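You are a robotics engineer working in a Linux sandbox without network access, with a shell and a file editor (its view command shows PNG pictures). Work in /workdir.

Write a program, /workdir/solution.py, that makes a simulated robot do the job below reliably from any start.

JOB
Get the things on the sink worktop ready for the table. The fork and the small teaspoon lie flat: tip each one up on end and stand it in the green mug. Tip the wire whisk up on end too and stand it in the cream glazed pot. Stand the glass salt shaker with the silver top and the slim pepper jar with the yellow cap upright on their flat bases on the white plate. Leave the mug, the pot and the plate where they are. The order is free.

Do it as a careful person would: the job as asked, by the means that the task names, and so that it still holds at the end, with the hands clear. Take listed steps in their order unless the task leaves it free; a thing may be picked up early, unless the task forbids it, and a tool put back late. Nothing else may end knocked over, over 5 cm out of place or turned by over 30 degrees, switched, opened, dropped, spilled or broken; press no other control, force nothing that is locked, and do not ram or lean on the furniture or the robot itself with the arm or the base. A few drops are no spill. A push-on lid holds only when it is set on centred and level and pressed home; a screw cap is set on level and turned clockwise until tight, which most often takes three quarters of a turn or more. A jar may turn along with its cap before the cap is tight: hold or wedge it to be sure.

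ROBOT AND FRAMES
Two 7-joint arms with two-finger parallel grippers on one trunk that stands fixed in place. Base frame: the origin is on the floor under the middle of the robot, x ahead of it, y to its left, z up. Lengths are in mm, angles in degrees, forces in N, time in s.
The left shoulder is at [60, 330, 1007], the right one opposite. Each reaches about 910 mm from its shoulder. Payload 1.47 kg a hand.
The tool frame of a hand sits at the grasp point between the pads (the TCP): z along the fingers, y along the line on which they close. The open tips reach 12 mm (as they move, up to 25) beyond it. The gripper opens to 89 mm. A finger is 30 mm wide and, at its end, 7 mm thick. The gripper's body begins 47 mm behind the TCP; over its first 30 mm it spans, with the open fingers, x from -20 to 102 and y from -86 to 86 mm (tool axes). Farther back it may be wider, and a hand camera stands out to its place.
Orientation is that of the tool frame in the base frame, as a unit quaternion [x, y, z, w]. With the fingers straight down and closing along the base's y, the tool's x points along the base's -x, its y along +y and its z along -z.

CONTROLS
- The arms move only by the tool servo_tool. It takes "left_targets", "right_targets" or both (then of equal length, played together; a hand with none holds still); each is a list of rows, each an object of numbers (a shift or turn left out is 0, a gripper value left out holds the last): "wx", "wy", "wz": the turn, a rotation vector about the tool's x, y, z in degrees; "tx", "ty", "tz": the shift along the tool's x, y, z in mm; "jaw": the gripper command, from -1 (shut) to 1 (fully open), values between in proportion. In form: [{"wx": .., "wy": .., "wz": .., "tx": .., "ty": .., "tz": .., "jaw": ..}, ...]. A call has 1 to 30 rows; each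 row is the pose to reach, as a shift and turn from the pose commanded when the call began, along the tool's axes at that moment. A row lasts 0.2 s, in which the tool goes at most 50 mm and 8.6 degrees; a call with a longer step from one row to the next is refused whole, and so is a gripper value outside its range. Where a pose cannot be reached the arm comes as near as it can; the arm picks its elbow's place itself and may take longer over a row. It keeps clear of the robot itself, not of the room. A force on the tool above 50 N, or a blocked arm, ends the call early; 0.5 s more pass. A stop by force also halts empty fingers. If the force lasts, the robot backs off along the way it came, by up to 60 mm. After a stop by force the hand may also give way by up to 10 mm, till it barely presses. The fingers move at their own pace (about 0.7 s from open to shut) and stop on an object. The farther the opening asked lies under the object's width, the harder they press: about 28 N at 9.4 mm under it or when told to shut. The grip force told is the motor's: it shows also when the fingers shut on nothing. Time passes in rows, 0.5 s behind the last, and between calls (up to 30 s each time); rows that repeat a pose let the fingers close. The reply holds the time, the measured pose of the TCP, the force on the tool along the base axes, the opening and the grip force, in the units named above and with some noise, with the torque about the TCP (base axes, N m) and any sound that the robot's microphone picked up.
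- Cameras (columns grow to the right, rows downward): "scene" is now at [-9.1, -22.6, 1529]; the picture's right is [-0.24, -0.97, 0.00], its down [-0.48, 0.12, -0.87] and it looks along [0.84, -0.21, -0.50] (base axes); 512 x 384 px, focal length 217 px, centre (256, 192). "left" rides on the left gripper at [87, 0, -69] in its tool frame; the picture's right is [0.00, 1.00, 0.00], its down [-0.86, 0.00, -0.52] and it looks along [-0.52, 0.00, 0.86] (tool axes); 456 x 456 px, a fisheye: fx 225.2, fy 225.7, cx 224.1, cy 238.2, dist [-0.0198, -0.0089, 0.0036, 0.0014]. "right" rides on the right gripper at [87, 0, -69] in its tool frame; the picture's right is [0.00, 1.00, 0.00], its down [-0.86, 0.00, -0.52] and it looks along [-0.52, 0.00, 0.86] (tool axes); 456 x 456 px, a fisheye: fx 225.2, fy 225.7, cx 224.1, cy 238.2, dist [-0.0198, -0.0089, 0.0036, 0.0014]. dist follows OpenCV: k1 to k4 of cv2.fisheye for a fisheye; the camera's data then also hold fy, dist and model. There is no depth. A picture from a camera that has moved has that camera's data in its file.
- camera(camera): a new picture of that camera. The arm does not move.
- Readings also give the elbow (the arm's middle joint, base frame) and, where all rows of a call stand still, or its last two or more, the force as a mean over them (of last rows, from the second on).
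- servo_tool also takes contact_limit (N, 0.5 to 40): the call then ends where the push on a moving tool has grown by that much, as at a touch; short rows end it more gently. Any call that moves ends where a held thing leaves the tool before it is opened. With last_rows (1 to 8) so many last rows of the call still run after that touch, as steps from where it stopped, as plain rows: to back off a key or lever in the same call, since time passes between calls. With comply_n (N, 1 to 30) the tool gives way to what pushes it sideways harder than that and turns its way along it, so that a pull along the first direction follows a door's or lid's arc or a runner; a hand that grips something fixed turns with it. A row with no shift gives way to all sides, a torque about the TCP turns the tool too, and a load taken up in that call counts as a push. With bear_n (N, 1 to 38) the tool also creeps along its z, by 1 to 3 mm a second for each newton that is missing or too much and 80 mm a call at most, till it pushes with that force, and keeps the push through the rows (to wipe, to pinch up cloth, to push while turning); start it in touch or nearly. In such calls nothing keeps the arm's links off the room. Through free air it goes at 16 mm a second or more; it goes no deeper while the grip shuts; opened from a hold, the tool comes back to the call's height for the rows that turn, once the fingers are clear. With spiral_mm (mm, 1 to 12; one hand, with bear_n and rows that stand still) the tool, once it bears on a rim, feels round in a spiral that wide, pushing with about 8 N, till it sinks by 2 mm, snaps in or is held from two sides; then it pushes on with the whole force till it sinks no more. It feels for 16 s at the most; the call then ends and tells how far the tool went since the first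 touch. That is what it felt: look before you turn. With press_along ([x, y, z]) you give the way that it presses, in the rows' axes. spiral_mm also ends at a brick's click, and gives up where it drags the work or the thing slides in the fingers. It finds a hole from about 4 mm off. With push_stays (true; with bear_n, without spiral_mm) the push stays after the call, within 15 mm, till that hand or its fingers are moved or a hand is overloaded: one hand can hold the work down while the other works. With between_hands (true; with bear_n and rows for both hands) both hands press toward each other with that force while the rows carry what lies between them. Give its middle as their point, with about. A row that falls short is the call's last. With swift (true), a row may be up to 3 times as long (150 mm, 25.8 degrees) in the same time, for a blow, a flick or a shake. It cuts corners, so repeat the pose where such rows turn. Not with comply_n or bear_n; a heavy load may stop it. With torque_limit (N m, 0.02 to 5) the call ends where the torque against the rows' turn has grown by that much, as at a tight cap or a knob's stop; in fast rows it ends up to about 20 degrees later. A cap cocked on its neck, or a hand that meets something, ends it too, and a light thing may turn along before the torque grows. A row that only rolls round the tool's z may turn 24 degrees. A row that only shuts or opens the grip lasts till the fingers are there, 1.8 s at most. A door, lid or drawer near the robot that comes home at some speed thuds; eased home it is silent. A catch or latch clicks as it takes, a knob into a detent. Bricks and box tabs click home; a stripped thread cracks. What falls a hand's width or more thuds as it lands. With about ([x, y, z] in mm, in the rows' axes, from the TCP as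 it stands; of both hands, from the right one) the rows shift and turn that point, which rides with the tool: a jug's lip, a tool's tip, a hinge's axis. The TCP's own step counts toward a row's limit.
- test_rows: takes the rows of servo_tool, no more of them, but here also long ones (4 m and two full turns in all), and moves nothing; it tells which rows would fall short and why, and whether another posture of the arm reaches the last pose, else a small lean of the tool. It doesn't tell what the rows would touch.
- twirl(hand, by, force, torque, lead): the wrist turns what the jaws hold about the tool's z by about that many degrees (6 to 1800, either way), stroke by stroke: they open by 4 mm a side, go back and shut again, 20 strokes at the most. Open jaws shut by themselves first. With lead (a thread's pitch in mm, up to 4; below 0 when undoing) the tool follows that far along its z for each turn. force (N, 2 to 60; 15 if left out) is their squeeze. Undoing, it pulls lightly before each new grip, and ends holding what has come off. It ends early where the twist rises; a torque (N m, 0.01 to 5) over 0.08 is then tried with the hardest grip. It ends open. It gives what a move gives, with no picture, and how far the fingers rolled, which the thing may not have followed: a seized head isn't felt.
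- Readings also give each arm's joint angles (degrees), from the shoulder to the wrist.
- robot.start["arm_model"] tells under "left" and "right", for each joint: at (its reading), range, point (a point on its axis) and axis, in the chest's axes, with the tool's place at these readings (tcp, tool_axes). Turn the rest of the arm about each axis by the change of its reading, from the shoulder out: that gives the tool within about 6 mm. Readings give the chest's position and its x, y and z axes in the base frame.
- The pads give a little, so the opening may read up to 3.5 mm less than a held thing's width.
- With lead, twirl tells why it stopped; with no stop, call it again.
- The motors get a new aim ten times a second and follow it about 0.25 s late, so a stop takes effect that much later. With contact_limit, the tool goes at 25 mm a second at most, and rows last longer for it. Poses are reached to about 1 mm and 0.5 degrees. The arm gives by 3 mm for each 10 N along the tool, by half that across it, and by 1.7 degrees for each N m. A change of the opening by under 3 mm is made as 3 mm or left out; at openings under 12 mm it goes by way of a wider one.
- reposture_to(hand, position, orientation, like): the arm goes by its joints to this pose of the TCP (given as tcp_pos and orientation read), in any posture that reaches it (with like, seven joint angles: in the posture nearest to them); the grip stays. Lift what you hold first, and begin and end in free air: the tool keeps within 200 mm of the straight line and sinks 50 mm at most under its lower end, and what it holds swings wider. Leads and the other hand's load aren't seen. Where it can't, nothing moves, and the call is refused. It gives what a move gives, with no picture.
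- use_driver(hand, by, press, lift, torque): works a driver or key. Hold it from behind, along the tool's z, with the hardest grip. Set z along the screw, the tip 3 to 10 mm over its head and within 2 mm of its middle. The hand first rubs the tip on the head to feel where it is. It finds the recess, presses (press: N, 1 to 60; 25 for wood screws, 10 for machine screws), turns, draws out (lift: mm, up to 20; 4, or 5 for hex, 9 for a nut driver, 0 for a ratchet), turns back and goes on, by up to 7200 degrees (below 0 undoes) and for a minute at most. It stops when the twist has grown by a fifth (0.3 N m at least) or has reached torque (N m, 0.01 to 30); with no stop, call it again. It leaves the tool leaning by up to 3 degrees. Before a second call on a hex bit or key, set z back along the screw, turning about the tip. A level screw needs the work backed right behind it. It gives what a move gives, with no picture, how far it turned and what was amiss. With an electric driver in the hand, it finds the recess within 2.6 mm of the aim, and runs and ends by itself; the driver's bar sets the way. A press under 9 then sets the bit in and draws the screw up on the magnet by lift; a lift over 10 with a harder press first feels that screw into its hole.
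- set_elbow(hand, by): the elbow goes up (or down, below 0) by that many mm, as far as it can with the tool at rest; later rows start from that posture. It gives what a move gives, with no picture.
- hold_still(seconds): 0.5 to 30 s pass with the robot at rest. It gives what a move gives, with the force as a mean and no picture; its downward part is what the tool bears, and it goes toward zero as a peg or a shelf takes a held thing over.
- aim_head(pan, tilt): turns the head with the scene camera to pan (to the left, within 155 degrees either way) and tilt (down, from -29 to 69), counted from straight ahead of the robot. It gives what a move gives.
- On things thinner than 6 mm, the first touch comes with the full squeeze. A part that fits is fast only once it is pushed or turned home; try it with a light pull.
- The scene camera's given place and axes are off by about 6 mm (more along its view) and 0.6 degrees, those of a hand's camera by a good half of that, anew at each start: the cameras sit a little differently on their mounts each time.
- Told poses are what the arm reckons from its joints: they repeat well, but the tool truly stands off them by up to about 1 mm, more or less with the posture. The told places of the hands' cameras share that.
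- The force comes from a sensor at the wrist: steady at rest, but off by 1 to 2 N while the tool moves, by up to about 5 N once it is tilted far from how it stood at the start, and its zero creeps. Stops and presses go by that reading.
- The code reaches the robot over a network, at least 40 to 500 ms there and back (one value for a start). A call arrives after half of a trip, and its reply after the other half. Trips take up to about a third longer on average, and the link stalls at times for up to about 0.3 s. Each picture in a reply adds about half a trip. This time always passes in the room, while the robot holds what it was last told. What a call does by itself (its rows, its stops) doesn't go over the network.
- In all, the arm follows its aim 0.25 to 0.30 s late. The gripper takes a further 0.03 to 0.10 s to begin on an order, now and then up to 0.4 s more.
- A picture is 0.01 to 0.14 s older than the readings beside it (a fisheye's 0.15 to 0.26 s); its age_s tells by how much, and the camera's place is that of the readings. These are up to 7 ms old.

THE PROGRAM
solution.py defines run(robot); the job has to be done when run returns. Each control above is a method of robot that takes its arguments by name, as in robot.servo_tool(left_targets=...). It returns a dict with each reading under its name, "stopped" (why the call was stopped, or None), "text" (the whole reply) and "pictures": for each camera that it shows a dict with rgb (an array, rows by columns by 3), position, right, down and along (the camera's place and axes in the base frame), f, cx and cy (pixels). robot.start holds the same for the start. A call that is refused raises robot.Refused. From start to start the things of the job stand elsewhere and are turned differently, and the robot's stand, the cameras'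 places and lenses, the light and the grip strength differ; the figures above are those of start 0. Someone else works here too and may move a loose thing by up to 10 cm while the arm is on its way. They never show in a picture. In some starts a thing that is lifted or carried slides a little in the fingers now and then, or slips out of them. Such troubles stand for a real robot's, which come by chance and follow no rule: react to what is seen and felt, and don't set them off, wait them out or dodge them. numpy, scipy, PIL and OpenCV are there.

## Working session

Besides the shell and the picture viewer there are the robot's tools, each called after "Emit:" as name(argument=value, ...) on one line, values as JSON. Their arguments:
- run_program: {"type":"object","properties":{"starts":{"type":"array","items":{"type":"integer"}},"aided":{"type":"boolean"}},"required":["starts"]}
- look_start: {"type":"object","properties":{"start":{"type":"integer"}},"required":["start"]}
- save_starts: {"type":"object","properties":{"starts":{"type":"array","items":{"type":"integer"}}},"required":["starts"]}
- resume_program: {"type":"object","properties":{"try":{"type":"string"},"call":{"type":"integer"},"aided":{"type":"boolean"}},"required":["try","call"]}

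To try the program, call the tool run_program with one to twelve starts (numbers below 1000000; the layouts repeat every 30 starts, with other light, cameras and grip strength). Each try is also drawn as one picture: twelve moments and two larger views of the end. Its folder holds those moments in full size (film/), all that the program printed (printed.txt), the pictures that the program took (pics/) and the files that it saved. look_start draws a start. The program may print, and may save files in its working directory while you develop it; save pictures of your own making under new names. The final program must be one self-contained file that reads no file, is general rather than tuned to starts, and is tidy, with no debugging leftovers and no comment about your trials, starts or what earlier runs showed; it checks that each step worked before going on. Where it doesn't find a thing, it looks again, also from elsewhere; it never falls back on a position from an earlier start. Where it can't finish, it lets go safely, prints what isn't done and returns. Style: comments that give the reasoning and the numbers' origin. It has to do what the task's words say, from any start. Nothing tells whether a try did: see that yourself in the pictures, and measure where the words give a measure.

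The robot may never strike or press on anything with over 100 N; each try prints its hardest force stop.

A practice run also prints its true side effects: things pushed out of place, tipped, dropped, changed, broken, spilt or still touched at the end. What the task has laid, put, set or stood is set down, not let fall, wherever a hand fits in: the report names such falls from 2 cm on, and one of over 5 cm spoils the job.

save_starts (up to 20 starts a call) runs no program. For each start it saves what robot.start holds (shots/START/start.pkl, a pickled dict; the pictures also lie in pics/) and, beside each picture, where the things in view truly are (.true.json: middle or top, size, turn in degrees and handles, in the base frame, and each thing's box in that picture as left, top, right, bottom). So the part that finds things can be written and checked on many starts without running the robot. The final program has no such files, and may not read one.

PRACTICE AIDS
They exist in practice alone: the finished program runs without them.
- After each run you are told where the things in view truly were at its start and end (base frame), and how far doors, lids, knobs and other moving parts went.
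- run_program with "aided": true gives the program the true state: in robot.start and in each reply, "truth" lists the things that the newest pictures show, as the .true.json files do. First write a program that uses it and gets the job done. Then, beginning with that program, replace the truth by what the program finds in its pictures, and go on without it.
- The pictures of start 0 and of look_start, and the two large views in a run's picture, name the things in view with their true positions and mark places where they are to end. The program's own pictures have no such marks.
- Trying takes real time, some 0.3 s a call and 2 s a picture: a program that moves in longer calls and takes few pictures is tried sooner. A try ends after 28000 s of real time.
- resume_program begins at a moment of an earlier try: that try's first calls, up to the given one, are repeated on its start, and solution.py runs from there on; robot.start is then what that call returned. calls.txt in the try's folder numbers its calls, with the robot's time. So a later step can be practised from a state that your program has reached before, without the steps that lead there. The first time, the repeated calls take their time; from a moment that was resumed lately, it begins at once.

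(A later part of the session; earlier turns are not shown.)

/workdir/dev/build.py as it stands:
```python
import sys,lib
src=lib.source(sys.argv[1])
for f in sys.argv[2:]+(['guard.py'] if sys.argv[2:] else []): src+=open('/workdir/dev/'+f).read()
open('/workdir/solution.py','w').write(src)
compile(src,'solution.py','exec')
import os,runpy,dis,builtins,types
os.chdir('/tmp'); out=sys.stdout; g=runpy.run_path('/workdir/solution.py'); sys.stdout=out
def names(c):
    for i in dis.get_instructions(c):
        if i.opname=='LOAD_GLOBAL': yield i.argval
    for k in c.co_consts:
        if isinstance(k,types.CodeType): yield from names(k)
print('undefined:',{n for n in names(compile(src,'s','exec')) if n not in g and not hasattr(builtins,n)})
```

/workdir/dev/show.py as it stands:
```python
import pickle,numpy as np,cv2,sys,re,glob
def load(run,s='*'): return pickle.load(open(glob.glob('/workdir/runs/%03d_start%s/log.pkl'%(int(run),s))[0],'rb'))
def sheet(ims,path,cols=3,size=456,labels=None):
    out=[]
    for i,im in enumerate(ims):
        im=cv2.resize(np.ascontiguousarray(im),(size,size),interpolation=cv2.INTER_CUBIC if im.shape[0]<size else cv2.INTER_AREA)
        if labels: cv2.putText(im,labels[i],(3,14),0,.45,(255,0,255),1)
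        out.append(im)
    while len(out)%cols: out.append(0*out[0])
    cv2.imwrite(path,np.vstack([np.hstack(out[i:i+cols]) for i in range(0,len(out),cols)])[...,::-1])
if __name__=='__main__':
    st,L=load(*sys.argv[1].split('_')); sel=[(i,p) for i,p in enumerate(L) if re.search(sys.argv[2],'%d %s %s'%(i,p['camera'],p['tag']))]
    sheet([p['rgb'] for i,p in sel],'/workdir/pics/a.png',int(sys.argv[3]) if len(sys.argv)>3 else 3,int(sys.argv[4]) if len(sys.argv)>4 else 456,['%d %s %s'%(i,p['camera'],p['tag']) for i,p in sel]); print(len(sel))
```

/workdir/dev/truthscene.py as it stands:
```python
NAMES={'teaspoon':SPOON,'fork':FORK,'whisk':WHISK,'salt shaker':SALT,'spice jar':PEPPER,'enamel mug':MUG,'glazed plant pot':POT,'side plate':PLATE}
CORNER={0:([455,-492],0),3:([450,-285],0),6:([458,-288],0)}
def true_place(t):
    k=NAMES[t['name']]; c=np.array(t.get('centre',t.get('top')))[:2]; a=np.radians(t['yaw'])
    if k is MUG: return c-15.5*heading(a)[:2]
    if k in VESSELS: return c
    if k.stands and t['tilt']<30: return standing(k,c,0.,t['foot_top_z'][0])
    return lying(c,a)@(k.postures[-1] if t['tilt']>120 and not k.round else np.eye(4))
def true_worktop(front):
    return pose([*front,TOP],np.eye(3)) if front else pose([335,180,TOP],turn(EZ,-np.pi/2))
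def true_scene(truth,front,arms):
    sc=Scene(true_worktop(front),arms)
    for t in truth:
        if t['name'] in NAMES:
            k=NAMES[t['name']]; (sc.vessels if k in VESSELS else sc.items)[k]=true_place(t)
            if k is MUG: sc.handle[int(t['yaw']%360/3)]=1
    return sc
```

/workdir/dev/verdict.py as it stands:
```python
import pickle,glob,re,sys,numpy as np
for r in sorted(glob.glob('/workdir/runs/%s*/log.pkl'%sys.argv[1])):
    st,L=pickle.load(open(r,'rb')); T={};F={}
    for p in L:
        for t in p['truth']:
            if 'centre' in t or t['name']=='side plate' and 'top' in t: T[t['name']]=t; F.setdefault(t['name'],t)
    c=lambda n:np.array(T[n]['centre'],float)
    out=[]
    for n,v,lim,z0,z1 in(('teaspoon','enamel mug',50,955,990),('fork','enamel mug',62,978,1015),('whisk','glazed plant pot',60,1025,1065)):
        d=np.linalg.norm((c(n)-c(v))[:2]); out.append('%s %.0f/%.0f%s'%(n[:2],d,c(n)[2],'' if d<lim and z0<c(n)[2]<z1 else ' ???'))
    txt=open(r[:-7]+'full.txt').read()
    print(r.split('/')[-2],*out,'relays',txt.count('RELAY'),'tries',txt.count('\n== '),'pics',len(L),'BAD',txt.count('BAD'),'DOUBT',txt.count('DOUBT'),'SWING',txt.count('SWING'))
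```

```bash
cd /workdir/dev; export OMP_NUM_THREADS=1; cp -r ../src ../old/src_v6; python3 build.py 99 truthscene.py logger.py; wc -l ../solution.py; cat logger.py | head -80; cat guard.py
```

```text
undefined: set()
2182 ../solution.py
# ---- development only: log pictures and decisions beside the truth
import pickle, time, sys
np.set_printoptions(precision=1, suppress=True, linewidth=200)
LOG=[]; TAG=['']; TRUTH={}; RIG=[None]
_view=Rig.view
_stdout=sys.stdout; _file=open('full.txt','w')
class _Tee:
    def write(self,s): _file.write(s); _file.flush()
    def flush(self): pass
sys.stdout=_Tee()
def _camera(self,camera):
    r=self.robot.camera(camera=camera); p=dict(r['pictures'][camera]); p['truth']=r.get('truth') or []
    p['joints']={h:self.joints(h) for h in HANDS}; p['widths']={h:self.width(h) for h in HANDS}; p['tools']={h:self.tool(h) for h in HANDS}; p['camera']=camera; p['tag']=TAG[0]; p['clock']=self.now['clock']
    for t in p['truth']:
        if t['name'] in NAMES: TRUTH[NAMES[t['name']]]=t
    LOG.append(p); return p
def _logged_view(self,camera,picture=None):
    RIG[0]=self
    if picture is None:
        self.rest(); picture=_camera(self,camera)
        print('  [%d] %s %s t=%.0f'%(len(LOG)-1,camera,TAG[0],self.now['clock']))
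    return _view(self,camera,picture)
Rig.view=_logged_view
FITS=[]
_Fit=Fit; _seek=seek
class Fit(_Fit):
    def __init__(self,*a): super().__init__(*a); FITS.append(self)
def seek(*a):
    n=len(FITS); f=_seek(*a); del FITS[n:]; FITS.append(f); f.sought=True; return f
def _err(thing,frame):
    t=TRUTH.get(thing)
    if t is None or frame is None: return ''
    v=values_of(thing,frame); tr=true_place(t); tv=tr if thing in VESSELS else values_of(thing,tr)
    if len(v)!=len(tv): return 'WRONG POSE true tilt %s'%t['tilt']
    e=v-tv
    if len(e)==3: e[2]=np.degrees((e[2]+np.pi)%(2*np.pi)-np.pi)
    over=thing in ITEMS and posture_of(thing,frame) is not posture_of(thing,tr)
    return 'FLIPPED '*over+'err %s%s'%(e.round(),' BAD' if np.abs(e).max()>10 else '')
_update=update
def update(scene,thing,views,margin=0.03):
    del FITS[:]; c=scene.sightings[thing]; _update(scene,thing,views,margin)
    print('     *%-11s %d->%d'%(thing.name,c,scene.sightings[thing]),' '.join('%s %.2f/%.1f'%('seek' if hasattr(f,'sought') else 'stay',f.quality,f.seen) for f in FITS),_err(thing,scene.frame_of(thing)),*(['handle',np.flatnonzero((scene.handle>scene.handle.max()-.06).reshape(12,-1).any(1)),TRUTH.get(MUG) and '%.1f'%(TRUTH[MUG]['yaw']%360/30)] if thing is MUG else []))
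_observe=observe
def observe(scene,view,wanted,margin=0.03):
    was=dict(scene.sightings); _observe(scene,view,wanted,margin)
    for k in BY_SIZE:
        if k is not wanted and scene.sightings[k]<was[k]: print('      DOUBT',k.name,_err(k,scene.frame_of(k)))
_moved=has_moved
def has_moved(scene,vessel,views):
    del FITS[:]; r=_moved(scene,vessel,views); print('      moved',vessel.name,r,' '.join('%.2f %.2f/%.1f'%(f.total,f.quality,f.seen) for f in FITS),(FITS[-1].frame[:2,3]-scene.vessels[vessel]).round(),_err(vessel,scene.frame_of(vessel))); return r
_pot=pot_is_filled
def pot_is_filled(xy,view):
    r=_pot(xy,view); t=TRUTH.get(WHISK); print('      filled',r,t and (t['centre']-np.r_[xy,TOP]).round()); return r
_seek_inside=seek_inside
def seek_inside(scene,item,views,known):
    fr,q=_seek_inside(scene,item,views,known); t=TRUTH.get(item); c=carried(fr,OUTLINES[item].middle[None])[0]
    print('      inside',item.name,'%.2f'%q,t and ('err',(c-t['centre']).round(),'true rel',(t['centre']-np.r_[scene.vessels[item.vessel],TOP]).round(),'tilt',t['tilt']))
    return fr,q
def spy(item,plan,tag):
    rig=RIG[0]; tool=rig.tool(plan.hand); planned=carried(np.linalg.inv(plan.grip),np.array([[0,0,item.profile[:,2].max()/(1 if item.round else 2)]]))[0]
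    if not TRUTH: return print('  ~',tag,'w',rig.width(plan.hand))
    TAG[0]=tag+' '+item.name; TRUTH.pop(item,None); _camera(rig,plan.hand); t=TRUTH.get(item)
    print('  ~ [%d]'%(len(LOG)-1),tag,'w',rig.width(plan.hand),t and ('in-hand off',(tool[:3,:3].T@(t['centre']-tool[:3,3])-planned).round(1),'tilt',t['tilt'],t['foot_top_z']))
def wrap(cls,name,before=None,after=None):
    old=getattr(cls,name)
    def new(self,*a,**k):
        if before: before(self,*a)
        r=old(self,*a,**k)
        if after: after(self,r,*a)
        return r
    setattr(cls,name,new)
def tag(s): TAG[0]=s
wrap(Scout,'withdraw',None,lambda s,r,h,*a:print('  withdrawn gap %.0f'%s.scene.body(h,s.rig.width(h)).gaps(s.rig.joints(h)).min()))
wrap(Scout,'survey',lambda s:tag('survey'))
wrap(Scout,'confirm',lambda s,t:tag('close '+t.name),lambda s,r,t:tag('sweep '+t.name))
wrap(Job,'is_there',lambda s,v:tag('watch '+(v.name if v else '')))
wrap(Scout,'look_inside',lambda s,t:tag('check '+t.name))
wrap(Job,'aim',lambda s,i,p:(tag('hover '+i.name),print('==',i.name,p.hand,'RELAY' if p.vessel is None else '','try',s.tries[i],'open %.0f'%p.grips.opening,'at',s.scene.items[i][:3,3],'to',p.put.frame[:3,3],'up',(p.put.frame[:3,:3]@i.up)*100,'tool z',p.take.tool[:3,2]*100,p.put.tool[:3,2]*100)))
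wrap(Job,'take',lambda s,i,p,t:tag('before '+i.name))
wrap(Job,'carry',lambda s,i,p,w:print('  shut',s.rig.width(p.hand),'t',s.rig.now['clock']),lambda s,r,i,p,w:(print('  carried',len(r[0]),'rows, raised',r[1],'t',s.rig.now['clock']),spy(i,p,'above')))
# ---- development only: end a run that takes too long
import signal as _signal, threading as _threading, os as _os, time as _time, sys as _sys
_guarded=run
def run(robot):
    def stop():
        print('GUARD: out of time'); _sys.stdout.flush(); _os._exit(3)
    t=_threading.Timer(4500,stop); t.daemon=True; t.start()
    try: _guarded(robot)
    finally: t.cancel()
```

Emit:
run_program(starts=[362,363,364,365,366,367,368,369,370,371,372,373], aided=true)

```text
start 362: the program ran to its end; ended at 646 s after 340 calls; force stops 0; side effects: none; picture: runs/034_start362/film.png
truly, at the start (base frame, mm): teaspoon middle [535.0, 145.0, 917.0], turned -7.0 degrees; enamel mug middle [774.0, 71.0, 950.0], turned 163.0 degrees; fork middle [496.0, 85.0, 921.0], turned -180.0 degrees; whisk middle [496.0, 20.0, 937.0], turned 180.0 degrees; glazed plant pot middle [810.0, -184.0, 1017.0], turned 78.0 degrees; spice jar middle [380.0, -250.0, 960.0], turned -78.0 degrees; side plate top [542.0, -258.0, 916.0], turned 102.0 degrees; salt shaker middle [414.0, -59.0, 954.0], turned -70.0 degrees; lid middle [380.0, -250.0, 1004.0], turned -78.0 degrees
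truly, at the end (base frame, mm): enamel mug middle [774.0, 71.0, 950.0], turned 163.0 degrees; fork middle [810.0, 42.0, 987.0], turned 132.0 degrees; whisk middle [781.0, -188.0, 1036.0], turned 32.0 degrees; glazed plant pot middle [810.0, -184.0, 1017.0], turned 78.0 degrees; spice jar middle [521.0, -234.0, 966.0], turned -67.0 degrees; side plate top [542.0, -258.0, 916.0], turned 101.0 degrees; salt shaker middle [564.0, -280.0, 960.0], turned -69.0 degrees
truly, parts that move: sink unit cupboard door turns from 0 (shut) to 94 (open) degrees: 0 at the start, 0 to 0 on the way, 0 at the end
the whisk is not where it was
END clock 645.6 real 1138 cpu 121

start 363: the program ran to its end; ended at 507 s after 313 calls; force stops 0; side effects: none; picture: runs/034_start363/film.png
truly, at the start (base frame, mm): teaspoon middle [477.0, -5.0, 917.0], turned 95.0 degrees; enamel mug middle [514.0, 255.0, 950.0], turned 44.0 degrees; fork middle [535.0, -110.0, 921.0], turned -90.0 degrees; whisk middle [600.0, -110.0, 937.0], turned -90.0 degrees; glazed plant pot middle [807.0, 236.0, 1017.0], turned 115.0 degrees; spice jar middle [827.0, -261.0, 960.0], turned -62.0 degrees; side plate top [817.0, -59.0, 916.0], turned -170.0 degrees; salt shaker middle [734.0, -259.0, 954.0], turned 67.0 degrees
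truly, at the end (base frame, mm): teaspoon middle [486.0, 252.0, 972.0], turned -62.0 degrees; enamel mug middle [514.0, 255.0, 950.0], turned 44.0 degrees; fork middle [513.0, 277.0, 988.0], turned -99.0 degrees; whisk middle [780.0, 231.0, 1037.0], turned -12.0 degrees; glazed plant pot middle [807.0, 236.0, 1017.0], turned 115.0 degrees; spice jar middle [787.0, -59.0, 966.0], turned -46.0 degrees; salt shaker middle [847.0, -59.0, 960.0], turned 77.0 degrees
truly, parts that move: tap spout turns from 0 (shut) to 60 (open) degrees: 0 at the start, 0 to 0 on the way, 0 at the end; tap lever turns from 0 (shut) to 40 (open) degrees: -0 at the start, -0 to -0 on the way, -0 at the end; sink unit cupboard door turns from 0 (shut) to 94 (open) degrees: 0 at the start, 0 to 0 on the way, 0 at the end
the fingers did not get the teaspoon
END clock 506.9 real 876 cpu 89

start 364: the program ran to its end; ended at 602 s after 331 calls; force stops 0; side effects: none; picture: runs/034_start364/film.png
truly, at the start (base frame, mm): teaspoon middle [384.0, 77.0, 917.0], turned -83.0 degrees; enamel mug middle [837.0, 77.0, 950.0], turned 159.0 degrees; fork middle [515.0, 94.0, 921.0], turned -76.0 degrees; whisk middle [540.0, -78.0, 937.0], turned -180.0 degrees; glazed plant pot middle [872.0, -239.0, 1017.0], turned -24.0 degrees; spice jar middle [378.0, -373.0, 960.0], turned 97.0 degrees; side plate top [590.0, -299.0, 916.0], turned 84.0 degrees; salt shaker middle [386.0, -217.0, 954.0], turned -49.0 degrees; lid middle [378.0, -373.0, 1004.0], turned 97.0 degrees
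truly, at the end (base frame, mm): teaspoon middle [881.0, 83.0, 978.0], turned -173.0 degrees; enamel mug middle [837.0, 77.0, 950.0], turned 159.0 degrees; fork middle [882.0, 60.0, 986.0], turned 162.0 degrees; whisk middle [854.0, -245.0, 1042.0], turned 41.0 degrees; glazed plant pot middle [872.0, -239.0, 1017.0], turned -24.0 degrees; spice jar middle [570.0, -278.0, 966.0], turned 121.0 degrees; side plate top [590.0, -299.0, 916.0], turned 84.0 degrees; salt shaker middle [613.0, -321.0, 960.0], turned -14.0 degrees
truly, parts that move: sink unit cupboard door turns from 0 (shut) to 94 (open) degrees: 0 at the start, 0 to 0 on the way, 0 at the end; tap lever turns from 0 (shut) to 40 (open) degrees: -0 at the start, -0 to -0 on the way, -0 at the end; tap spout turns from 0 (shut) to 60 (open) degrees: 0 at the start, 0 to 0 on the way, 0 at the end
END clock 602.0 real 1073 cpu 118

start 365: the program ran to its end; ended at 555 s after 270 calls; force stops 0; side effects: none; picture: runs/034_start365/film.png
truly, at the start (base frame, mm): teaspoon middle [556.0, 143.0, 917.0], turned -23.0 degrees; enamel mug middle [859.0, 60.0, 950.0], turned -160.0 degrees; fork middle [540.0, 21.0, 921.0], turned -180.0 degrees; whisk middle [540.0, -44.0, 937.0], turned 180.0 degrees; glazed plant pot middle [853.0, -165.0, 1017.0], turned 107.0 degrees; spice jar middle [424.0, -113.0, 960.0], turned 179.0 degrees; side plate top [570.0, -202.0, 916.0], turned -5.0 degrees; salt shaker middle [387.0, 37.0, 954.0], turned 10.0 degrees; lid middle [424.0, -113.0, 1004.0], turned 179.0 degrees
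truly, at the end (base frame, mm): enamel mug middle [861.0, 60.0, 950.0], turned -161.0 degrees; fork middle [908.0, 60.0, 987.0], turned 167.0 degrees; whisk middle [830.0, -167.0, 1043.0], turned -32.0 degrees; glazed plant pot middle [853.0, -165.0, 1017.0], turned 107.0 degrees; spice jar middle [541.0, -202.0, 966.0], turned 154.0 degrees; side plate top [570.0, -202.0, 916.0], turned -5.0 degrees; salt shaker middle [598.0, -202.0, 960.0], turned -49.0 degrees
truly, parts that move: sink unit cupboard door turns from 0 (shut) to 94 (open) degrees: 0 at the start, 0 to 0 on the way, 0 at the end
END clock 554.7 real 917 cpu 83

start 366: the program ran to its end; ended at 551 s after 290 calls; force stops 0; side effects: none; picture: runs/034_start366/film.png
truly, at the start (base frame, mm): teaspoon middle [510.0, -52.0, 917.0], turned -90.0 degrees; enamel mug middle [553.0, 223.0, 950.0], turned -58.0 degrees; fork middle [565.0, -52.0, 921.0], turned -90.0 degrees; whisk middle [630.0, -52.0, 937.0], turned -90.0 degrees; glazed plant pot middle [912.0, 240.0, 1017.0], turned -10.0 degrees; spice jar middle [844.0, -146.0, 960.0], turned 48.0 degrees; side plate top [820.0, -2.0, 916.0], turned 180.0 degrees; salt shaker middle [544.0, -197.0, 954.0], turned 155.0 degrees
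truly, at the end (base frame, mm): teaspoon middle [510.0, 208.0, 979.0], turned -76.0 degrees; enamel mug middle [529.0, 164.0, 950.0], turned -59.0 degrees; fork middle [543.0, 201.0, 986.0], turned -130.0 degrees; whisk middle [887.0, 245.0, 1036.0], turned -9.0 degrees; glazed plant pot middle [912.0, 240.0, 1017.0], turned -10.0 degrees; spice jar middle [792.0, -2.0, 966.0], turned 68.0 degrees; salt shaker middle [851.0, 0.0, 960.0], turned -155.0 degrees
truly, parts that move: tap spout turns from 0 (shut) to 60 (open) degrees: 0 at the start, 0 to 0 on the way, 0 at the end; tap lever turns from 0 (shut) to 40 (open) degrees: -0 at the start, -0 to -0 on the way, -0 at the end; sink unit cupboard door turns from 0 (shut) to 94 (open) degrees: 0 at the start, 0 to 0 on the way, 0 at the end
END clock 550.5 real 909 cpu 82

start 367: the program ran to its end; ended at 527 s after 317 calls; force stops 0; side effects: none; picture: runs/034_start367/film.png
truly, at the start (base frame, mm): teaspoon middle [415.0, 152.0, 917.0], turned -31.0 degrees; enamel mug middle [810.0, 105.0, 950.0], turned 131.0 degrees; fork middle [446.0, 50.0, 921.0], turned 11.0 degrees; whisk middle [540.0, -47.0, 937.0], turned -180.0 degrees; glazed plant pot middle [861.0, -185.0, 1017.0], turned -35.0 degrees; spice jar middle [435.0, -405.0, 960.0], turned -79.0 degrees; side plate top [590.0, -237.0, 916.0], turned 90.0 degrees; salt shaker middle [386.0, -157.0, 954.0], turned -40.0 degrees; lid middle [435.0, -405.0, 1004.0], turned -79.0 degrees
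truly, at the end (base frame, mm): teaspoon middle [833.0, 117.0, 971.0], turned -67.0 degrees; enamel mug middle [809.0, 105.0, 950.0], turned 131.0 degrees; fork middle [810.0, 125.0, 987.0], turned -78.0 degrees; whisk middle [842.0, -173.0, 1040.0], turned -46.0 degrees; glazed plant pot middle [861.0, -185.0, 1017.0], turned -35.0 degrees; spice jar middle [568.0, -216.0, 966.0], turned -39.0 degrees; side plate top [590.0, -237.0, 916.0], turned 90.0 degrees; salt shaker middle [611.0, -258.0, 960.0], turned -15.0 degrees
END clock 527.1 real 952 cpu 103

start 368: the program ran to its end; ended at 882 s after 497 calls; force stops 0; side effects: none; picture: runs/034_start368/film.png
truly, at the start (base frame, mm): teaspoon middle [540.0, 171.0, 917.0], turned -180.0 degrees; enamel mug middle [771.0, 106.0, 950.0], turned 164.0 degrees; fork middle [540.0, 116.0, 921.0], turned -180.0 degrees; whisk middle [488.0, 45.0, 937.0], turned -5.0 degrees; glazed plant pot middle [836.0, -180.0, 1017.0], turned -100.0 degrees; spice jar middle [426.0, -113.0, 960.0], turned -55.0 degrees; side plate top [590.0, -139.0, 916.0], turned 90.0 degrees; salt shaker middle [421.0, -203.0, 954.0], turned 40.0 degrees; lid middle [426.0, -113.0, 1004.0], turned -55.0 degrees
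truly, at the end (base frame, mm): teaspoon middle [797.0, 93.0, 967.0], turned 146.0 degrees; enamel mug middle [772.0, 106.0, 950.0], turned 163.0 degrees; fork middle [818.0, 92.0, 986.0], turned 162.0 degrees; whisk middle [814.0, -183.0, 1039.0], turned -12.0 degrees; glazed plant pot middle [836.0, -180.0, 1017.0], turned -100.0 degrees; spice jar middle [560.0, -139.0, 966.0], turned -75.0 degrees; side plate top [590.0, -139.0, 916.0], turned 90.0 degrees; salt shaker middle [620.0, -138.0, 960.0], turned 55.0 degrees
truly, parts that move: sink unit cupboard door turns from 0 (shut) to 94 (open) degrees: 0 at the start, 0 to 0 on the way, 0 at the end
  STOP stopped in row 6 (left hand): the held thing left the tool; the commanded pose is now the measured one
the teaspoon slipped out
the teaspoon is not to be seen
END clock 881.6 real 1657 cpu 170

start 369: the program ran to its end; ended at 623 s after 354 calls; force stops 0; side effects: none; picture: runs/034_start369/film.png
truly, at the start (base frame, mm): teaspoon middle [645.0, 145.0, 917.0], turned -171.0 degrees; enamel mug middle [809.0, 122.0, 950.0], turned -25.0 degrees; fork middle [572.0, 85.0, 921.0], turned -180.0 degrees; whisk middle [572.0, 20.0, 937.0], turned 180.0 degrees; glazed plant pot middle [868.0, -159.0, 1017.0], turned 81.0 degrees; spice jar middle [385.0, -261.0, 960.0], turned 105.0 degrees; side plate top [605.0, -160.0, 916.0], turned 81.0 degrees; salt shaker middle [419.0, -95.0, 954.0], turned -120.0 degrees; lid middle [385.0, -261.0, 1004.0], turned 105.0 degrees
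truly, at the end (base frame, mm): teaspoon middle [810.0, 112.0, 970.0], turned -173.0 degrees; enamel mug middle [808.0, 121.0, 950.0], turned -25.0 degrees; fork middle [827.0, 123.0, 987.0], turned 171.0 degrees; whisk middle [844.0, -155.0, 1036.0], turned -1.0 degrees; glazed plant pot middle [868.0, -159.0, 1017.0], turned 81.0 degrees; spice jar middle [575.0, -160.0, 966.0], turned 120.0 degrees; salt shaker middle [634.0, -162.0, 960.0], turned -140.0 degrees
truly, parts that move: sink unit cupboard door turns from 0 (shut) to 94 (open) degrees: 0 at the start, 0 to 0 on the way, 0 at the end
the teaspoon is not where it was
  STOP stopped in row 4 (left hand): the held thing left the tool; the commanded pose is now the measured one
the teaspoon slipped out
END clock 623.2 real 1185 cpu 102

start 370: the program ran to its end; ended at 692 s after 394 calls; force stops 0; side effects: none; picture: runs/034_start370/film.png
truly, at the start (base frame, mm): teaspoon middle [562.0, 134.0, 917.0], turned 76.0 degrees; enamel mug middle [879.0, 135.0, 950.0], turned -135.0 degrees; fork middle [707.0, 105.0, 921.0], turned -76.0 degrees; whisk middle [540.0, -117.0, 937.0], turned 180.0 degrees; glazed plant pot middle [899.0, -260.0, 1017.0], turned -81.0 degrees; spice jar middle [389.0, -409.0, 960.0], turned -118.0 degrees; side plate top [590.0, -307.0, 916.0], turned 90.0 degrees; salt shaker middle [400.0, -216.0, 954.0], turned 107.0 degrees; lid middle [389.0, -409.0, 1004.0], turned -118.0 degrees
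truly, at the end (base frame, mm): teaspoon middle [919.0, 127.0, 979.0], turned 129.0 degrees; enamel mug middle [880.0, 135.0, 950.0], turned -135.0 degrees; fork middle [846.0, 136.0, 1009.0], turned 11.0 degrees; glazed plant pot middle [899.0, -260.0, 1017.0], turned -81.0 degrees; spice jar middle [569.0, -286.0, 966.0], turned -108.0 degrees; side plate top [590.0, -307.0, 916.0], turned 90.0 degrees; salt shaker middle [612.0, -328.0, 960.0], turned 112.0 degrees
truly, parts that move: sink unit cupboard door turns from 0 (shut) to 94 (open) degrees: 0 at the start, 0 to 0 on the way, 0 at the end; tap lever turns from 0 (shut) to 40 (open) degrees: -0 at the start, -0 to -0 on the way, -0 at the end; tap spout turns from 0 (shut) to 60 (open) degrees: 0 at the start, 0 to 0 on the way, 0 at the end
  STOP stopped in row 3 (left hand): the held thing left the tool; the commanded pose is now the measured one
the teaspoon slipped out
END clock 692.4 real 1181 cpu 145

start 371: the program ran to its end; ended at 469 s after 282 calls; force stops 0; side effects: none; picture: runs/034_start371/film.png
truly, at the start (base frame, mm): teaspoon middle [601.0, 140.0, 917.0], turned -86.0 degrees; enamel mug middle [887.0, 66.0, 950.0], turned -168.0 degrees; fork middle [540.0, 35.0, 921.0], turned -180.0 degrees; whisk middle [540.0, -30.0, 937.0], turned 180.0 degrees; glazed plant pot middle [858.0, -158.0, 1017.0], turned -111.0 degrees; spice jar middle [398.0, -392.0, 960.0], turned -55.0 degrees; side plate top [560.0, -204.0, 916.0], turned 73.0 degrees; salt shaker middle [400.0, 93.0, 954.0], turned 12.0 degrees; lid middle [398.0, -392.0, 1004.0], turned -55.0 degrees
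truly, at the end (base frame, mm): teaspoon middle [917.0, 98.0, 977.0], turned -125.0 degrees; enamel mug middle [889.0, 65.0, 950.0], turned -167.0 degrees; fork middle [936.0, 65.0, 987.0], turned 177.0 degrees; whisk middle [834.0, -147.0, 1035.0], turned -29.0 degrees; glazed plant pot middle [858.0, -158.0, 1017.0], turned -111.0 degrees; spice jar middle [533.0, -206.0, 966.0], turned 5.0 degrees; side plate top [560.0, -204.0, 916.0], turned 73.0 degrees; salt shaker middle [591.0, -203.0, 960.0], turned -48.0 degrees
truly, parts that move: sink unit cupboard door turns from 0 (shut) to 94 (open) degrees: 0 at the start, 0 to 0 on the way, 0 at the end
END clock 468.6 real 834 cpu 83

start 372: the program ran to its end; ended at 654 s after 382 calls; force stops 0; side effects: none; picture: runs/034_start372/film.png
truly, at the start (base frame, mm): teaspoon middle [587.0, 111.0, 917.0], turned 46.0 degrees; enamel mug middle [902.0, 42.0, 950.0], turned -62.0 degrees; fork middle [540.0, -7.0, 921.0], turned -180.0 degrees; whisk middle [540.0, -72.0, 937.0], turned 180.0 degrees; glazed plant pot middle [878.0, -187.0, 1017.0], turned 74.0 degrees; spice jar middle [381.0, -248.0, 960.0], turned -11.0 degrees; side plate top [611.0, -229.0, 916.0], turned -90.0 degrees; salt shaker middle [492.0, 73.0, 954.0], turned -99.0 degrees; lid middle [381.0, -248.0, 1004.0], turned -11.0 degrees
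truly, at the end (base frame, mm): teaspoon middle [901.0, 35.0, 969.0], turned 56.0 degrees; enamel mug middle [902.0, 42.0, 950.0], turned -61.0 degrees; fork middle [927.0, 62.0, 986.0], turned -171.0 degrees; whisk middle [856.0, -187.0, 1043.0], turned -36.0 degrees; glazed plant pot middle [878.0, -187.0, 1017.0], turned 74.0 degrees; spice jar middle [581.0, -230.0, 966.0], turned -6.0 degrees; salt shaker middle [642.0, -230.0, 960.0], turned -169.0 degrees
truly, parts that move: sink unit cupboard door turns from 0 (shut) to 94 (open) degrees: 0 at the start, 0 to 0 on the way, 0 at the end
  STOP stopped in row 10 (left hand): the held thing left the tool; the commanded pose is now the measured one
the teaspoon slipped out
  STOP stopped in row 6 (left hand): the held thing left the tool; the commanded pose is now the measured one
the fork slipped out
there is no room for this grip on the fork
END clock 654.3 real 1192 cpu 116

start 373: the program ran to its end; ended at 599 s after 356 calls; force stops 0; side effects: none; picture: runs/034_start373/film.png
truly, at the start (base frame, mm): teaspoon middle [531.0, 144.0, 917.0], turned -166.0 degrees; enamel mug middle [866.0, 105.0, 950.0], turned -167.0 degrees; fork middle [619.0, 85.0, 921.0], turned -180.0 degrees; whisk middle [619.0, 20.0, 937.0], turned -180.0 degrees; glazed plant pot middle [909.0, -120.0, 1017.0], turned 90.0 degrees; spice jar middle [425.0, -310.0, 960.0], turned -77.0 degrees; side plate top [671.0, -147.0, 916.0], turned -3.0 degrees; salt shaker middle [383.0, -64.0, 954.0], turned 46.0 degrees; lid middle [425.0, -310.0, 1004.0], turned -77.0 degrees
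truly, at the end (base frame, mm): teaspoon middle [913.0, 109.0, 977.0], turned 175.0 degrees; enamel mug middle [867.0, 104.0, 950.0], turned -167.0 degrees; fork middle [910.0, 89.0, 988.0], turned 158.0 degrees; glazed plant pot middle [909.0, -120.0, 1017.0], turned 90.0 degrees; spice jar middle [651.0, -126.0, 966.0], turned -52.0 degrees; side plate top [671.0, -147.0, 916.0], turned -3.0 degrees; salt shaker middle [693.0, -166.0, 960.0], turned 12.0 degrees
truly, parts that move: sink unit cupboard door turns from 0 (shut) to 94 (open) degrees: 0 at the start, 0 to 0 on the way, 0 at the end; tap lever turns from 0 (shut) to 40 (open) degrees: -0 at the start, -0 to -0 on the way, -0 at the end
END clock 599.3 real 1056 cpu 121
```

```bash
cd /workdir/dev; python3 verdict.py 034; cat lg.sh; grep -v '^  \[' ../runs/034_start368/full.txt | cut -c1-170 | head -90
```

```text
034_start362 te 25/971 fo 46/987 wh 29/1036 relays 1 tries 7 pics 78 BAD 1 DOUBT 1 SWING 0
034_start363 te 28/972 fo 22/988 wh 27/1037 relays 0 tries 6 pics 76 BAD 1 DOUBT 0 SWING 0
034_start364 te 44/978 fo 48/986 wh 19/1042 relays 0 tries 5 pics 77 BAD 1 DOUBT 0 SWING 0
034_start365 te 34/977 fo 47/987 wh 23/1043 relays 0 tries 5 pics 67 BAD 0 DOUBT 0 SWING 0
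034_start366 te 48/979 fo 40/986 wh 25/1036 relays 0 tries 5 pics 70 BAD 0 DOUBT 0 SWING 0
034_start367 te 27/971 fo 20/987 wh 22/1040 relays 0 tries 5 pics 73 BAD 0 DOUBT 0 SWING 0
034_start368 te 28/967 fo 48/986 wh 22/1039 relays 1 tries 7 pics 108 BAD 22 DOUBT 0 SWING 0
034_start369 te 9/970 fo 19/987 wh 24/1036 relays 0 tries 7 pics 81 BAD 0 DOUBT 0 SWING 0
034_start370 te 40/979 fo 34/1009 wh 27/1034 relays 0 tries 5 pics 86 BAD 11 DOUBT 0 SWING 0
034_start371 te 43/977 fo 47/987 wh 26/1035 relays 0 tries 5 pics 67 BAD 0 DOUBT 0 SWING 0
034_start372 te 7/969 fo 32/986 wh 22/1043 relays 0 tries 8 pics 83 BAD 1 DOUBT 0 SWING 0
034_start373 te 46/977 fo 46/988 wh 25/1036 relays 1 tries 6 pics 84 BAD 6 DOUBT 0 SWING 2
#!/bin/bash
# lg.sh run from to : compact log between picture numbers
grep -v 'watch\|moved .* False\|withdrawn' /workdir/runs/$1/full.txt | awk -v a=$2 -v b=$3 '/^  \[/{n=substr($1,2)+0; if(n>=a&&n<=b) printf "%s %s%s ",$1,substr($2,1,1),substr($3,1,2); next} n>=a&&n<=b{print}' | sed 's/  */ /g; s/\. / /g; s/\.\]/]/g; s/\[ /[/g; s/array(//g; s/[()'"'"']//g' | cut -c1-${4:-150}
     *pot         0->1 seek 0.25/0.9 err [ 1. -0.]
     *mug         0->1 seek 0.41/1.0 err [-3.  2.] handle [ 0  1  2  3  4  5  6  7  8  9 10 11] 5.5
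     *plate       0->1 seek 0.60/1.0 err [-0.  0.]
     *pepper jar  0->1 seek 0.31/0.8 err [-0. -0.]
     *whisk       0->1 seek 0.22/0.9 err [ 2. -1.  0.]
     *salt shaker 0->1 seek 0.18/0.7 err [-2. -3.]
     *fork        0->1 seek 0.28/1.0 err [-2.  0. -0.]
     *teaspoon    0->1 seek 0.22/0.8 err [-1.  0. -1.]
     *pot         1->2 stay 0.24/0.9 seek 0.24/1.0 err [ 1. -1.]
     *mug         1->2 stay 0.42/1.0 seek 0.42/1.0 err [-2.  2.] handle [5] 5.5
     *plate       1->2 stay 0.47/1.0 seek 0.47/1.0 err [-0. -0.]
     *pepper jar  1->2 stay 0.40/0.9 seek 0.40/0.9 err [-0. -0.]
     *whisk       1->2 stay 0.24/0.9 seek 0.24/0.9 err [ 1. -2. -0.]
     *salt shaker 1->2 stay 0.37/1.0 seek 0.37/1.0 err [-1. -2.]
     *fork        1->2 stay 0.20/1.0 seek 0.20/1.0 err [-3.  0.  0.]
     *teaspoon    1->2 stay 0.21/0.8 seek 0.22/0.8 err [-1. -1. -0.]
     *mug         1->2 stay 0.39/1.0 seek 0.40/1.0 err [-3.  2.] handle [5] 5.5
== teaspoon left  try 1 open 34 at [539.4 170.1 910. ] to [818.2  93.8 977.8] up [33.  -8.9 94. ] tool z [  -0.    0. -100.] [ 91.2 -24.4 -33. ]
     *teaspoon    2->3 stay 0.23/0.9 seek 0.22/0.9 err [-0. -1.  0.]
     *teaspoon    3->4 stay 0.29/0.9 seek 0.29/0.9 err [-0. -0. -0.]
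  shut 8.7 t 111.7
  STOP stopped in row 6 (left hand): the held thing left the tool; the commanded pose is now the measured one
  carried 4 rows, raised None t 113.5
  ~ [15] above w 0.0 ('in-hand off', array([-53. , -32.3,  54.9]), 'tilt', 14, [910.0, 934.0])
the teaspoon slipped out
  withdrawn gap 82
     *teaspoon    0->0 seek 0.01/0.3 err [ 53. -33.   1.] BAD
     *teaspoon    0->0 seek 0.09/0.2 err [ 53. -33.   1.] BAD
     *teaspoon    0->1 seek 0.13/0.7 err [ 361. -198. -160.] BAD
     *teaspoon    1->0 stay -0.15/0.6 seek 0.00/0.0 err [ 361. -198. -160.] BAD
     *teaspoon    0->0 seek -0.00/0.2 err [ 361. -198. -160.] BAD
     *teaspoon    0->0 seek -0.00/0.1 err [ 361. -198. -160.] BAD
     *teaspoon    0->0 seek 0.02/0.2 err [ 361. -198. -160.] BAD
     *teaspoon    0->0 seek 0.01/0.3 err [ 361. -198. -160.] BAD
     *teaspoon    0->0 seek 0.02/0.2 err [ 361. -198. -160.] BAD
     *teaspoon    0->0 seek 0.05/0.3 err [ 361. -198. -160.] BAD
     *teaspoon    0->0 seek 0.02/0.3 err [ 361. -198. -160.] BAD
     *mug         2->3 stay 0.36/1.0 seek 0.36/1.0 err [-2.  1.] handle [5] 5.5
      inside teaspoon 0.09 ('err', array([228.,  17.,  59.]), 'true rel', array([-252.,    8.,   12.]), 'tilt', 14)
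     *mug         3->4 stay 0.30/1.0 seek 0.31/1.0 err [-3.  0.] handle [5] 5.5
      inside teaspoon 0.08 ('err', array([232., -39.,  56.]), 'true rel', array([-251.,    9.,   12.]), 'tilt', 14)
     *mug         1->2 stay 0.40/1.0 seek 0.40/1.0 err [-3.  2.] handle [5] 5.5
     *teaspoon    0->0 seek 0.02/0.2 err [ 53. -33.   1.] BAD
     *teaspoon    0->0 seek 0.00/0.3 err [ 53. -33.   1.] BAD
     *teaspoon    0->0 seek 0.08/0.2 err [ 53. -33.   1.] BAD
     *teaspoon    0->0 seek -0.00/0.1 err [ 53. -33.   1.] BAD
     *teaspoon    0->0 seek 0.02/0.3 err [ 53. -33.   1.] BAD
     *teaspoon    0->0 seek 0.00/0.1 err [ 53. -33.   1.] BAD
     *teaspoon    0->0 seek 0.02/0.4 err [ 53. -33.   1.] BAD
     *teaspoon    0->0 seek -0.00/0.2 err [ 53. -33.   1.] BAD
     *teaspoon    0->0 seek 0.04/0.2 err [ 53. -33.   1.] BAD
     *teaspoon    0->0 seek 0.02/0.2 err [ 53. -33.   1.] BAD
the teaspoon is not to be seen
     *mug         1->2 stay 0.37/0.9 seek 0.37/0.9 err [-3.  0.] handle [5] 5.5
== fork left  try 1 open 36 at [537.1 116.2 910. ] to [ 823.3   91.2 1004.9] up [33.  -8.9 94. ] tool z [ 20.8   0.  -97.8] [ 96.6 -25.9  -1. ]
     *fork        2->3 stay 0.26/1.0 seek 0.27/1.0 err [-2. -0. -0.]
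     *fork        3->4 stay 0.20/0.6 seek 0.24/0.7 err [-3. -0. -0.]
  shut 10.4 t 392.8
  carried 17 rows, raised 0.0 t 397.7
  ~ [45] above w 10.4 ('in-hand off', array([0.7, 0.1, 6.8]), 'tilt', 84, [1008.0, 1204.0])
      moved mug False 0.14 0.14/0.5 0.14 0.14/0.5 [-1. -3.] err [-3.  0.]
  lowered True [ 0.5 -0.2  1.2] w 10.4
      moved mug False 0.02 0.02/0.4 0.03 0.03/0.2 [32. 90.] err [-5.  1.]
  withdrawn gap 63
     *mug         2->3 stay 0.34/1.0 seek 0.34/1.0 err [-2.  1.] handle [5] 5.4
      inside fork 0.28 ('err', array([-5.,  1., -8.]), 'true rel', array([ 33., -11.,  76.]), 'tilt', 53)
     *pot         1->2 stay 0.20/0.9 seek 0.20/0.9 err [ 2. -1.]
== whisk right  try 1 open 47 at [488.8  42.9 910. ] to [ 828.9 -145.2 1057.7] up [-24.2  24.2  94. ] tool z [ 20.7  -2.  -97.8] [ 73.5  66.5 -13.5]
     *whisk       2->3 stay 0.21/0.9 seek 0.21/0.9 err [ 1. -1.  0.]
     *whisk       3->4 stay 0.20/0.8 seek 0.23/0.9 err [2. 0. 1.]
  shut 20.7 t 483.8
  carried 34 rows, raised 0.0 t 491.9
  ~ [55] above w 20.7 ('in-hand off', array([ 0.4,  1.2, -0. ]), 'tilt', 93, [1143.0, 1436.0])
      moved pot False 0.28 0.28/1.0 0.28 0.28/1.0 [-5.  4.] err [ 2. -1.]
  lowered True [-0.9  0.4  1.2] w 20.7
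      moved pot False 0.30 0.17/0.7 0.31 0.17/0.7 [8. 1.] err [ 2. -1.]
  withdrawn gap 23
     *pot         2->3 stay 0.35/0.9 seek 0.35/1.0 err [ 2. -0.]
      filled True [-24.  -3. 129.]
      filled True [-24.  -3. 129.]
     *plate       1->2 stay 0.50/1.0 seek 0.50/1.0 err [-0.  0.]
== salt shaker left  try 1 open 63 at [ 438.9 -204.7  954.9] to [ 610.4 -122.3  960.9] up [  0.  -0. 100.] tool z [  8.9 -33.  -94. ] [ 17.1 -29.6 -94. ]
     *salt shaker 2->3 stay 0.34/1.0 seek 0.34/1.0 err [-1. -2.]
     *salt shaker 3->4 stay 0.40/1.0 seek 0.40/1.0 err [-1. -1.]
     *salt shaker 4->5 stay 0.34/1.0 seek 0.33/1.0 err [-1. -1.]
     *salt shaker 5->6 stay 0.39/0.9 seek 0.39/0.9 err [-1. -1.]
  shut 37.5 t 567.0
  carried 10 rows, raised 0.0 t 576.9
  ~ [67] above w 37.5 ('in-hand off', array([-3. ,  0.4, -1.2]), 'tilt', 0, [952.0, 1040.0])
      moved plate False 0.46 0.35/0.7 0.46 0.35/0.8 [ 0. -1.] err [-0.  0.]
```

```bash
cd /workdir/dev; grep -v '^  \[' ../runs/034_start368/full.txt | cut -c1-170 | sed -n '90,130p' | grep -n 'teaspoon\|==' | head -20; echo; grep -n -B2 -A2 SWING ../runs/034_start373/full.txt | cut -c1-220; grep -n 'BAD' ../runs/034_start373/full.txt | cut -c1-150; echo; grep -v '^  \[' ../runs/034_start370/full.txt | cut -c1-170 | sed -n '17,52p'; tail -25 logger.py | cut -c1-260
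```

```text
8:== pepper jar right  try 1 open 69 at [ 447.5 -113.1  961. ] to [ 539.6 -131.3  967. ] up [ -0.   0. 100.] tool z [  -0.    0. -100.] [  -0.    0. -100.]
24:     *teaspoon    0->0 seek 0.13/0.6 err [-115.    3.   37.] BAD
25:     *teaspoon    0->1 seek 0.33/1.0 err [ 1. -0.  0.]
26:     *teaspoon    1->2 stay 0.29/1.0 seek 0.30/1.0 err [ 0. -0.  1.]
27:== teaspoon right RELAY try 8 open 34 at [700.4  74.5 910. ] to [610.7  77.3 910. ] up [ 86.6 -50.   -1.2] tool z [ 75.5 -43.3 -49.2] [ 79.3 -35.8 -49.2]
28:     *teaspoon    2->3 stay 0.29/0.9 seek 0.28/0.9 err [ 1. -1.  0.]
29:     *teaspoon    3->4 stay 0.30/0.9 seek 0.30/0.9 err [ 0. -0.  0.]
35:     *teaspoon    0->1 seek 0.33/1.0 err [ 0. -1.  0.]
36:     *teaspoon    1->2 stay 0.31/1.0 seek 0.32/1.0 err [-0. -0.  0.]
38:== teaspoon left  try 9 open 34 at [602.7  83.9 910. ] to [812.  102.4 978.2] up [ 29.6 -17.1  94. ] tool z [  -0.    0. -100.] [ 45.8 -84.2 -28.4]
39:     *teaspoon    2->3 stay 0.27/1.0 seek 0.27/1.0 err [-0. -0.  0.]
40:     *teaspoon    3->4 stay 0.31/1.0 seek 0.31/1.0 err [-0. -0.  0.]

90-  [38] left close whisk t=272
91-     *whisk       1->2 stay 0.21/1.0 seek 0.21/1.0 err [ 1. -0.  1.]
92:  SWING split 1
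93:  SWING split 1
94-  [39] right close pot t=290
95-     *pot         1->2 stay 0.19/1.0 seek 0.19/1.0 err [5. 1.]
122:     *whisk       0->0 seek -0.00/0.3 err [ 13.   9. -20.] BAD
124:     *whisk       0->0 seek 0.01/0.4 err [ 13.   9. -20.] BAD
126:     *whisk       0->0 seek -0.00/0.3 err [ 13.   9. -20.] BAD
128:     *whisk       0->0 seek -0.00/0.1 err [ 13.   9. -20.] BAD
130:     *whisk       0->0 seek 0.05/0.5 err [ 13.   9. -20.] BAD
132:     *whisk       0->0 seek -0.00/0.2 err [ 13.   9. -20.] BAD

     *pepper jar  0->0 seek 0.03/0.7 
     *pepper jar  0->1 seek 0.36/0.7 err [ 1. -0.]
     *pepper jar  1->2 stay 0.31/0.8 seek 0.31/0.7 err [ 1. -0.]
     *whisk       1->2 stay 0.15/1.0 seek 0.15/1.0 err [-0.  1.  1.]
     *salt shaker 0->0 seek 0.02/0.4 
     *salt shaker 0->0 seek 0.06/0.5 
     *salt shaker 0->1 seek 0.28/0.8 err [ 1. -1.]
     *salt shaker 1->2 stay 0.30/1.0 seek 0.31/1.0 err [ 1. -1.]
     *fork        1->2 stay 0.25/0.9 seek 0.26/0.9 err [ 2. -1.  1.]
     *teaspoon    1->2 stay 0.21/0.8 seek 0.21/0.8 err [ 1. -1.  1.]
     *mug         1->2 stay 0.36/0.9 seek 0.36/0.9 err [ 1. -1.] handle [7] 7.5
== teaspoon left  try 1 open 34 at [563.5 133.3 910. ] to [922.5 126.9 977.8] up [ 29.6 -17.1  94. ] tool z [   0.    0. -100.] [ 81.7 -47.2 -33. ]
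     *teaspoon    2->3 stay 0.19/0.8 seek 0.19/0.8 err [ 1. -1.  1.]
     *teaspoon    3->4 stay 0.29/0.8 seek 0.29/0.8 err [1. 1. 1.]
  shut 8.8 t 225.3
  carried 23 rows, raised 0.0 t 230.3
  ~ [25] above w 8.8 ('in-hand off', array([-2.4,  0.9,  0.6]), 'tilt', 71, [1008.0, 1145.0])
      moved mug False 0.13 0.13/0.5 0.14 0.14/0.4 [-4. -4.] err [ 1. -1.]
  STOP stopped in row 3 (left hand): the held thing left the tool; the commanded pose is now the measured one
  lowered False [-0.1  1.3 47.7] w 0.0
the teaspoon slipped out
  withdrawn gap 70
     *teaspoon    0->0 seek 0.01/0.4 err [-3.  5. 22.] BAD
     *teaspoon    0->0 seek -0.00/0.3 err [-3.  5. 22.] BAD
     *teaspoon    0->0 seek -0.00/0.2 err [-3.  5. 22.] BAD
     *teaspoon    0->0 seek 0.09/0.2 err [-3.  5. 22.] BAD
     *teaspoon    0->0 seek 0.02/0.4 err [-3.  5. 22.] BAD
     *teaspoon    0->0 seek -0.00/0.2 err [-3.  5. 22.] BAD
     *teaspoon    0->0 seek -0.00/0.1 err [-3.  5. 22.] BAD
     *teaspoon    0->0 seek 0.05/1.0 err [-3.  5. 22.] BAD
     *teaspoon    0->0 seek 0.00/0.2 err [-3.  5. 22.] BAD
     *teaspoon    0->0 seek 0.05/0.4 err [-3.  5. 22.] BAD
     *teaspoon    0->0 seek -0.00/0.1 err [-3.  5. 22.] BAD
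     *mug         2->3 stay 0.27/0.9 seek 0.28/0.9 err [-1.  0.] handle [7] 7.5
      inside teaspoon 0.15 ('err', array([0., 0., 2.]), 'true rel', array([ 29., -19.,  69.]), 'tilt', 70)
     *mug         1->2 stay 0.30/0.8 seek 0.29/0.8 err [-3.  2.] handle [7] 7.5
_swing=Rig.swing
def _logged_swing(self,hand,goal,splits=2):
    q=self.joints(hand)
    if splits<2: print('  SWING split',splits)
    try: return _swing(self,hand,goal,splits)
    except Setback:
        print('  SWING',hand,'from',np.degrees(q),'to',np.degrees(goal),'got',np.degrees(self.joints(hand))); raise
Rig.swing=_logged_swing
_note=Rig._note
def _noted(self,reply):
    r=_note(self,reply)
    if r and 'as much as was asked' not in r: print('  STOP',r[:150])
    return r
Rig._note=_noted
_run=run
def run(robot):
    t=time.time()
    try:
        _run(robot)
        print('END clock',RIG[0].now['clock'],'real %.0f'%(time.time()-t),'cpu %.0f'%time.process_time())
    finally:
        for p in LOG: p['rgb']=np.asarray(p['rgb'],'u1')
        sys.stdout=_stdout
        print(''.join(l[:110].rstrip()+'\n' for l in open('full.txt') if l[0] not in ' =' or 'STOP' in l)[-900:])
        pickle.dump((dict(robot.start),LOG),open('log.pkl','wb'))
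```

```bash
cd /workdir/dev; export OMP_NUM_THREADS=1; cat sh2.py | head -30; grep -n '^  \[' ../runs/034_start368/full.txt | sed -n '14,22p'; cat t_case.py | head -30
```

```text
import pickle,glob,re,sys
from show import sheet
ims=[];lab=[]
for r in sorted(glob.glob('/workdir/runs/*/log.pkl')):
    if not re.search(sys.argv[1],r): continue
    st,L=pickle.load(open(r,'rb'))
    for i,p in enumerate(L):
        if re.search(sys.argv[2],'%d %s %s'%(i,p['camera'],p['tag'])): ims.append(p['rgb']); lab.append('%s %d %s %s'%(r.split('start')[-1][:-8],i,p['camera'][0],p['tag']))
c=int(sys.argv[3]) if len(sys.argv)>3 else 6
sheet(ims,'/workdir/pics/a.png',c,min(456,1920//c),lab); print(len(ims))
32:  [13] left hover teaspoon t=98
34:  [14] left before teaspoon t=109
42:  [16] left close teaspoon t=120
44:  [17] left close teaspoon t=126
46:  [18] right sweep teaspoon t=142
48:  [19] left close teaspoon t=157
50:  [20] left close teaspoon t=161
52:  [21] left sweep teaspoon t=166
54:  [22] right sweep teaspoon t=195
from per import *
def scene_at(name,idx,items=None):
    st,L=log(name); rig=FakeRig(st)
    w=find_worktop(start_views(st))[0]; w=find_worktop([view(p) for p in L[:4]],w)[0]
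    T={}
    for p in L[:idx+1]:
        for t in p['truth']:
            if t['name'] in NAMES: T[t['name']]=t
    sc=true_scene(T.values(),None,rig.arms); sc.worktop=w; sc.parked={h:parking_posture(a,w) for h,a in rig.arms.items()}
    for k in BY_SIZE: sc.sightings[k]=2
    return st,L,sc,T
def why(sc,it):
    fr=sc.items[it]
    for n,(spare,play) in enumerate([(None,WIDE),(None,NARROW),(it.spare[0],WIDE)]+[(s,NARROW) for s in it.spare]):
        g=Grips(it,fr,play,spare)
        for hand in HANDS:
            body=sc.body(hand,g.opening,without=[it]); tools=fr@g.poses
            r=within_reach(body.arm,tools); cl=body.hand_clearance(tools,touching=True)>2
            sol=np.zeros(len(tools),bool); sol[np.unique(body.arm.solve(tools,10.)[0])]=1
            v=[v for some in picks(sc,hand,it,spins_of(it,fr),g.poses,g.cost,g.opening) for v in some[:12]]
            print(spare,play,hand,len(tools),'reach',r.sum(),'clear',cl.sum(),'both',(r&cl).sum(),'solv',(sol&cl).sum(),'visits',len(v),'ok',sum(x.posture is not None for x in v))
if __name__=='__main__':
    st,L,sc,T=scene_at(sys.argv[1],int(sys.argv[2])); it=[i for i in ITEMS if i.name.startswith(sys.argv[3])][0]
    for k in sys.argv[4:]: 
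        for i in ITEMS:
            if i.name.startswith(k): del sc.items[i]
    print({k.name:v.round() for k,v in sc.vessels.items()},sc.items[it][:3,3],[(t['name'],t['yaw'],t['tilt']) for t in T.values()])
    why(sc,it); t=time.time(); spots,c=relay_spots(sc,it,*places_for(it,sc)); print('spots',len(spots)); p=plan_move(sc,it); print(p and (p.hand,p.vessel),time.time()-t)
```

```bash
cd /workdir/dev; export OMP_NUM_THREADS=1; python3 sh2.py '034_start368' '^(16|17|18|21) ' 4
```

```text
4
```

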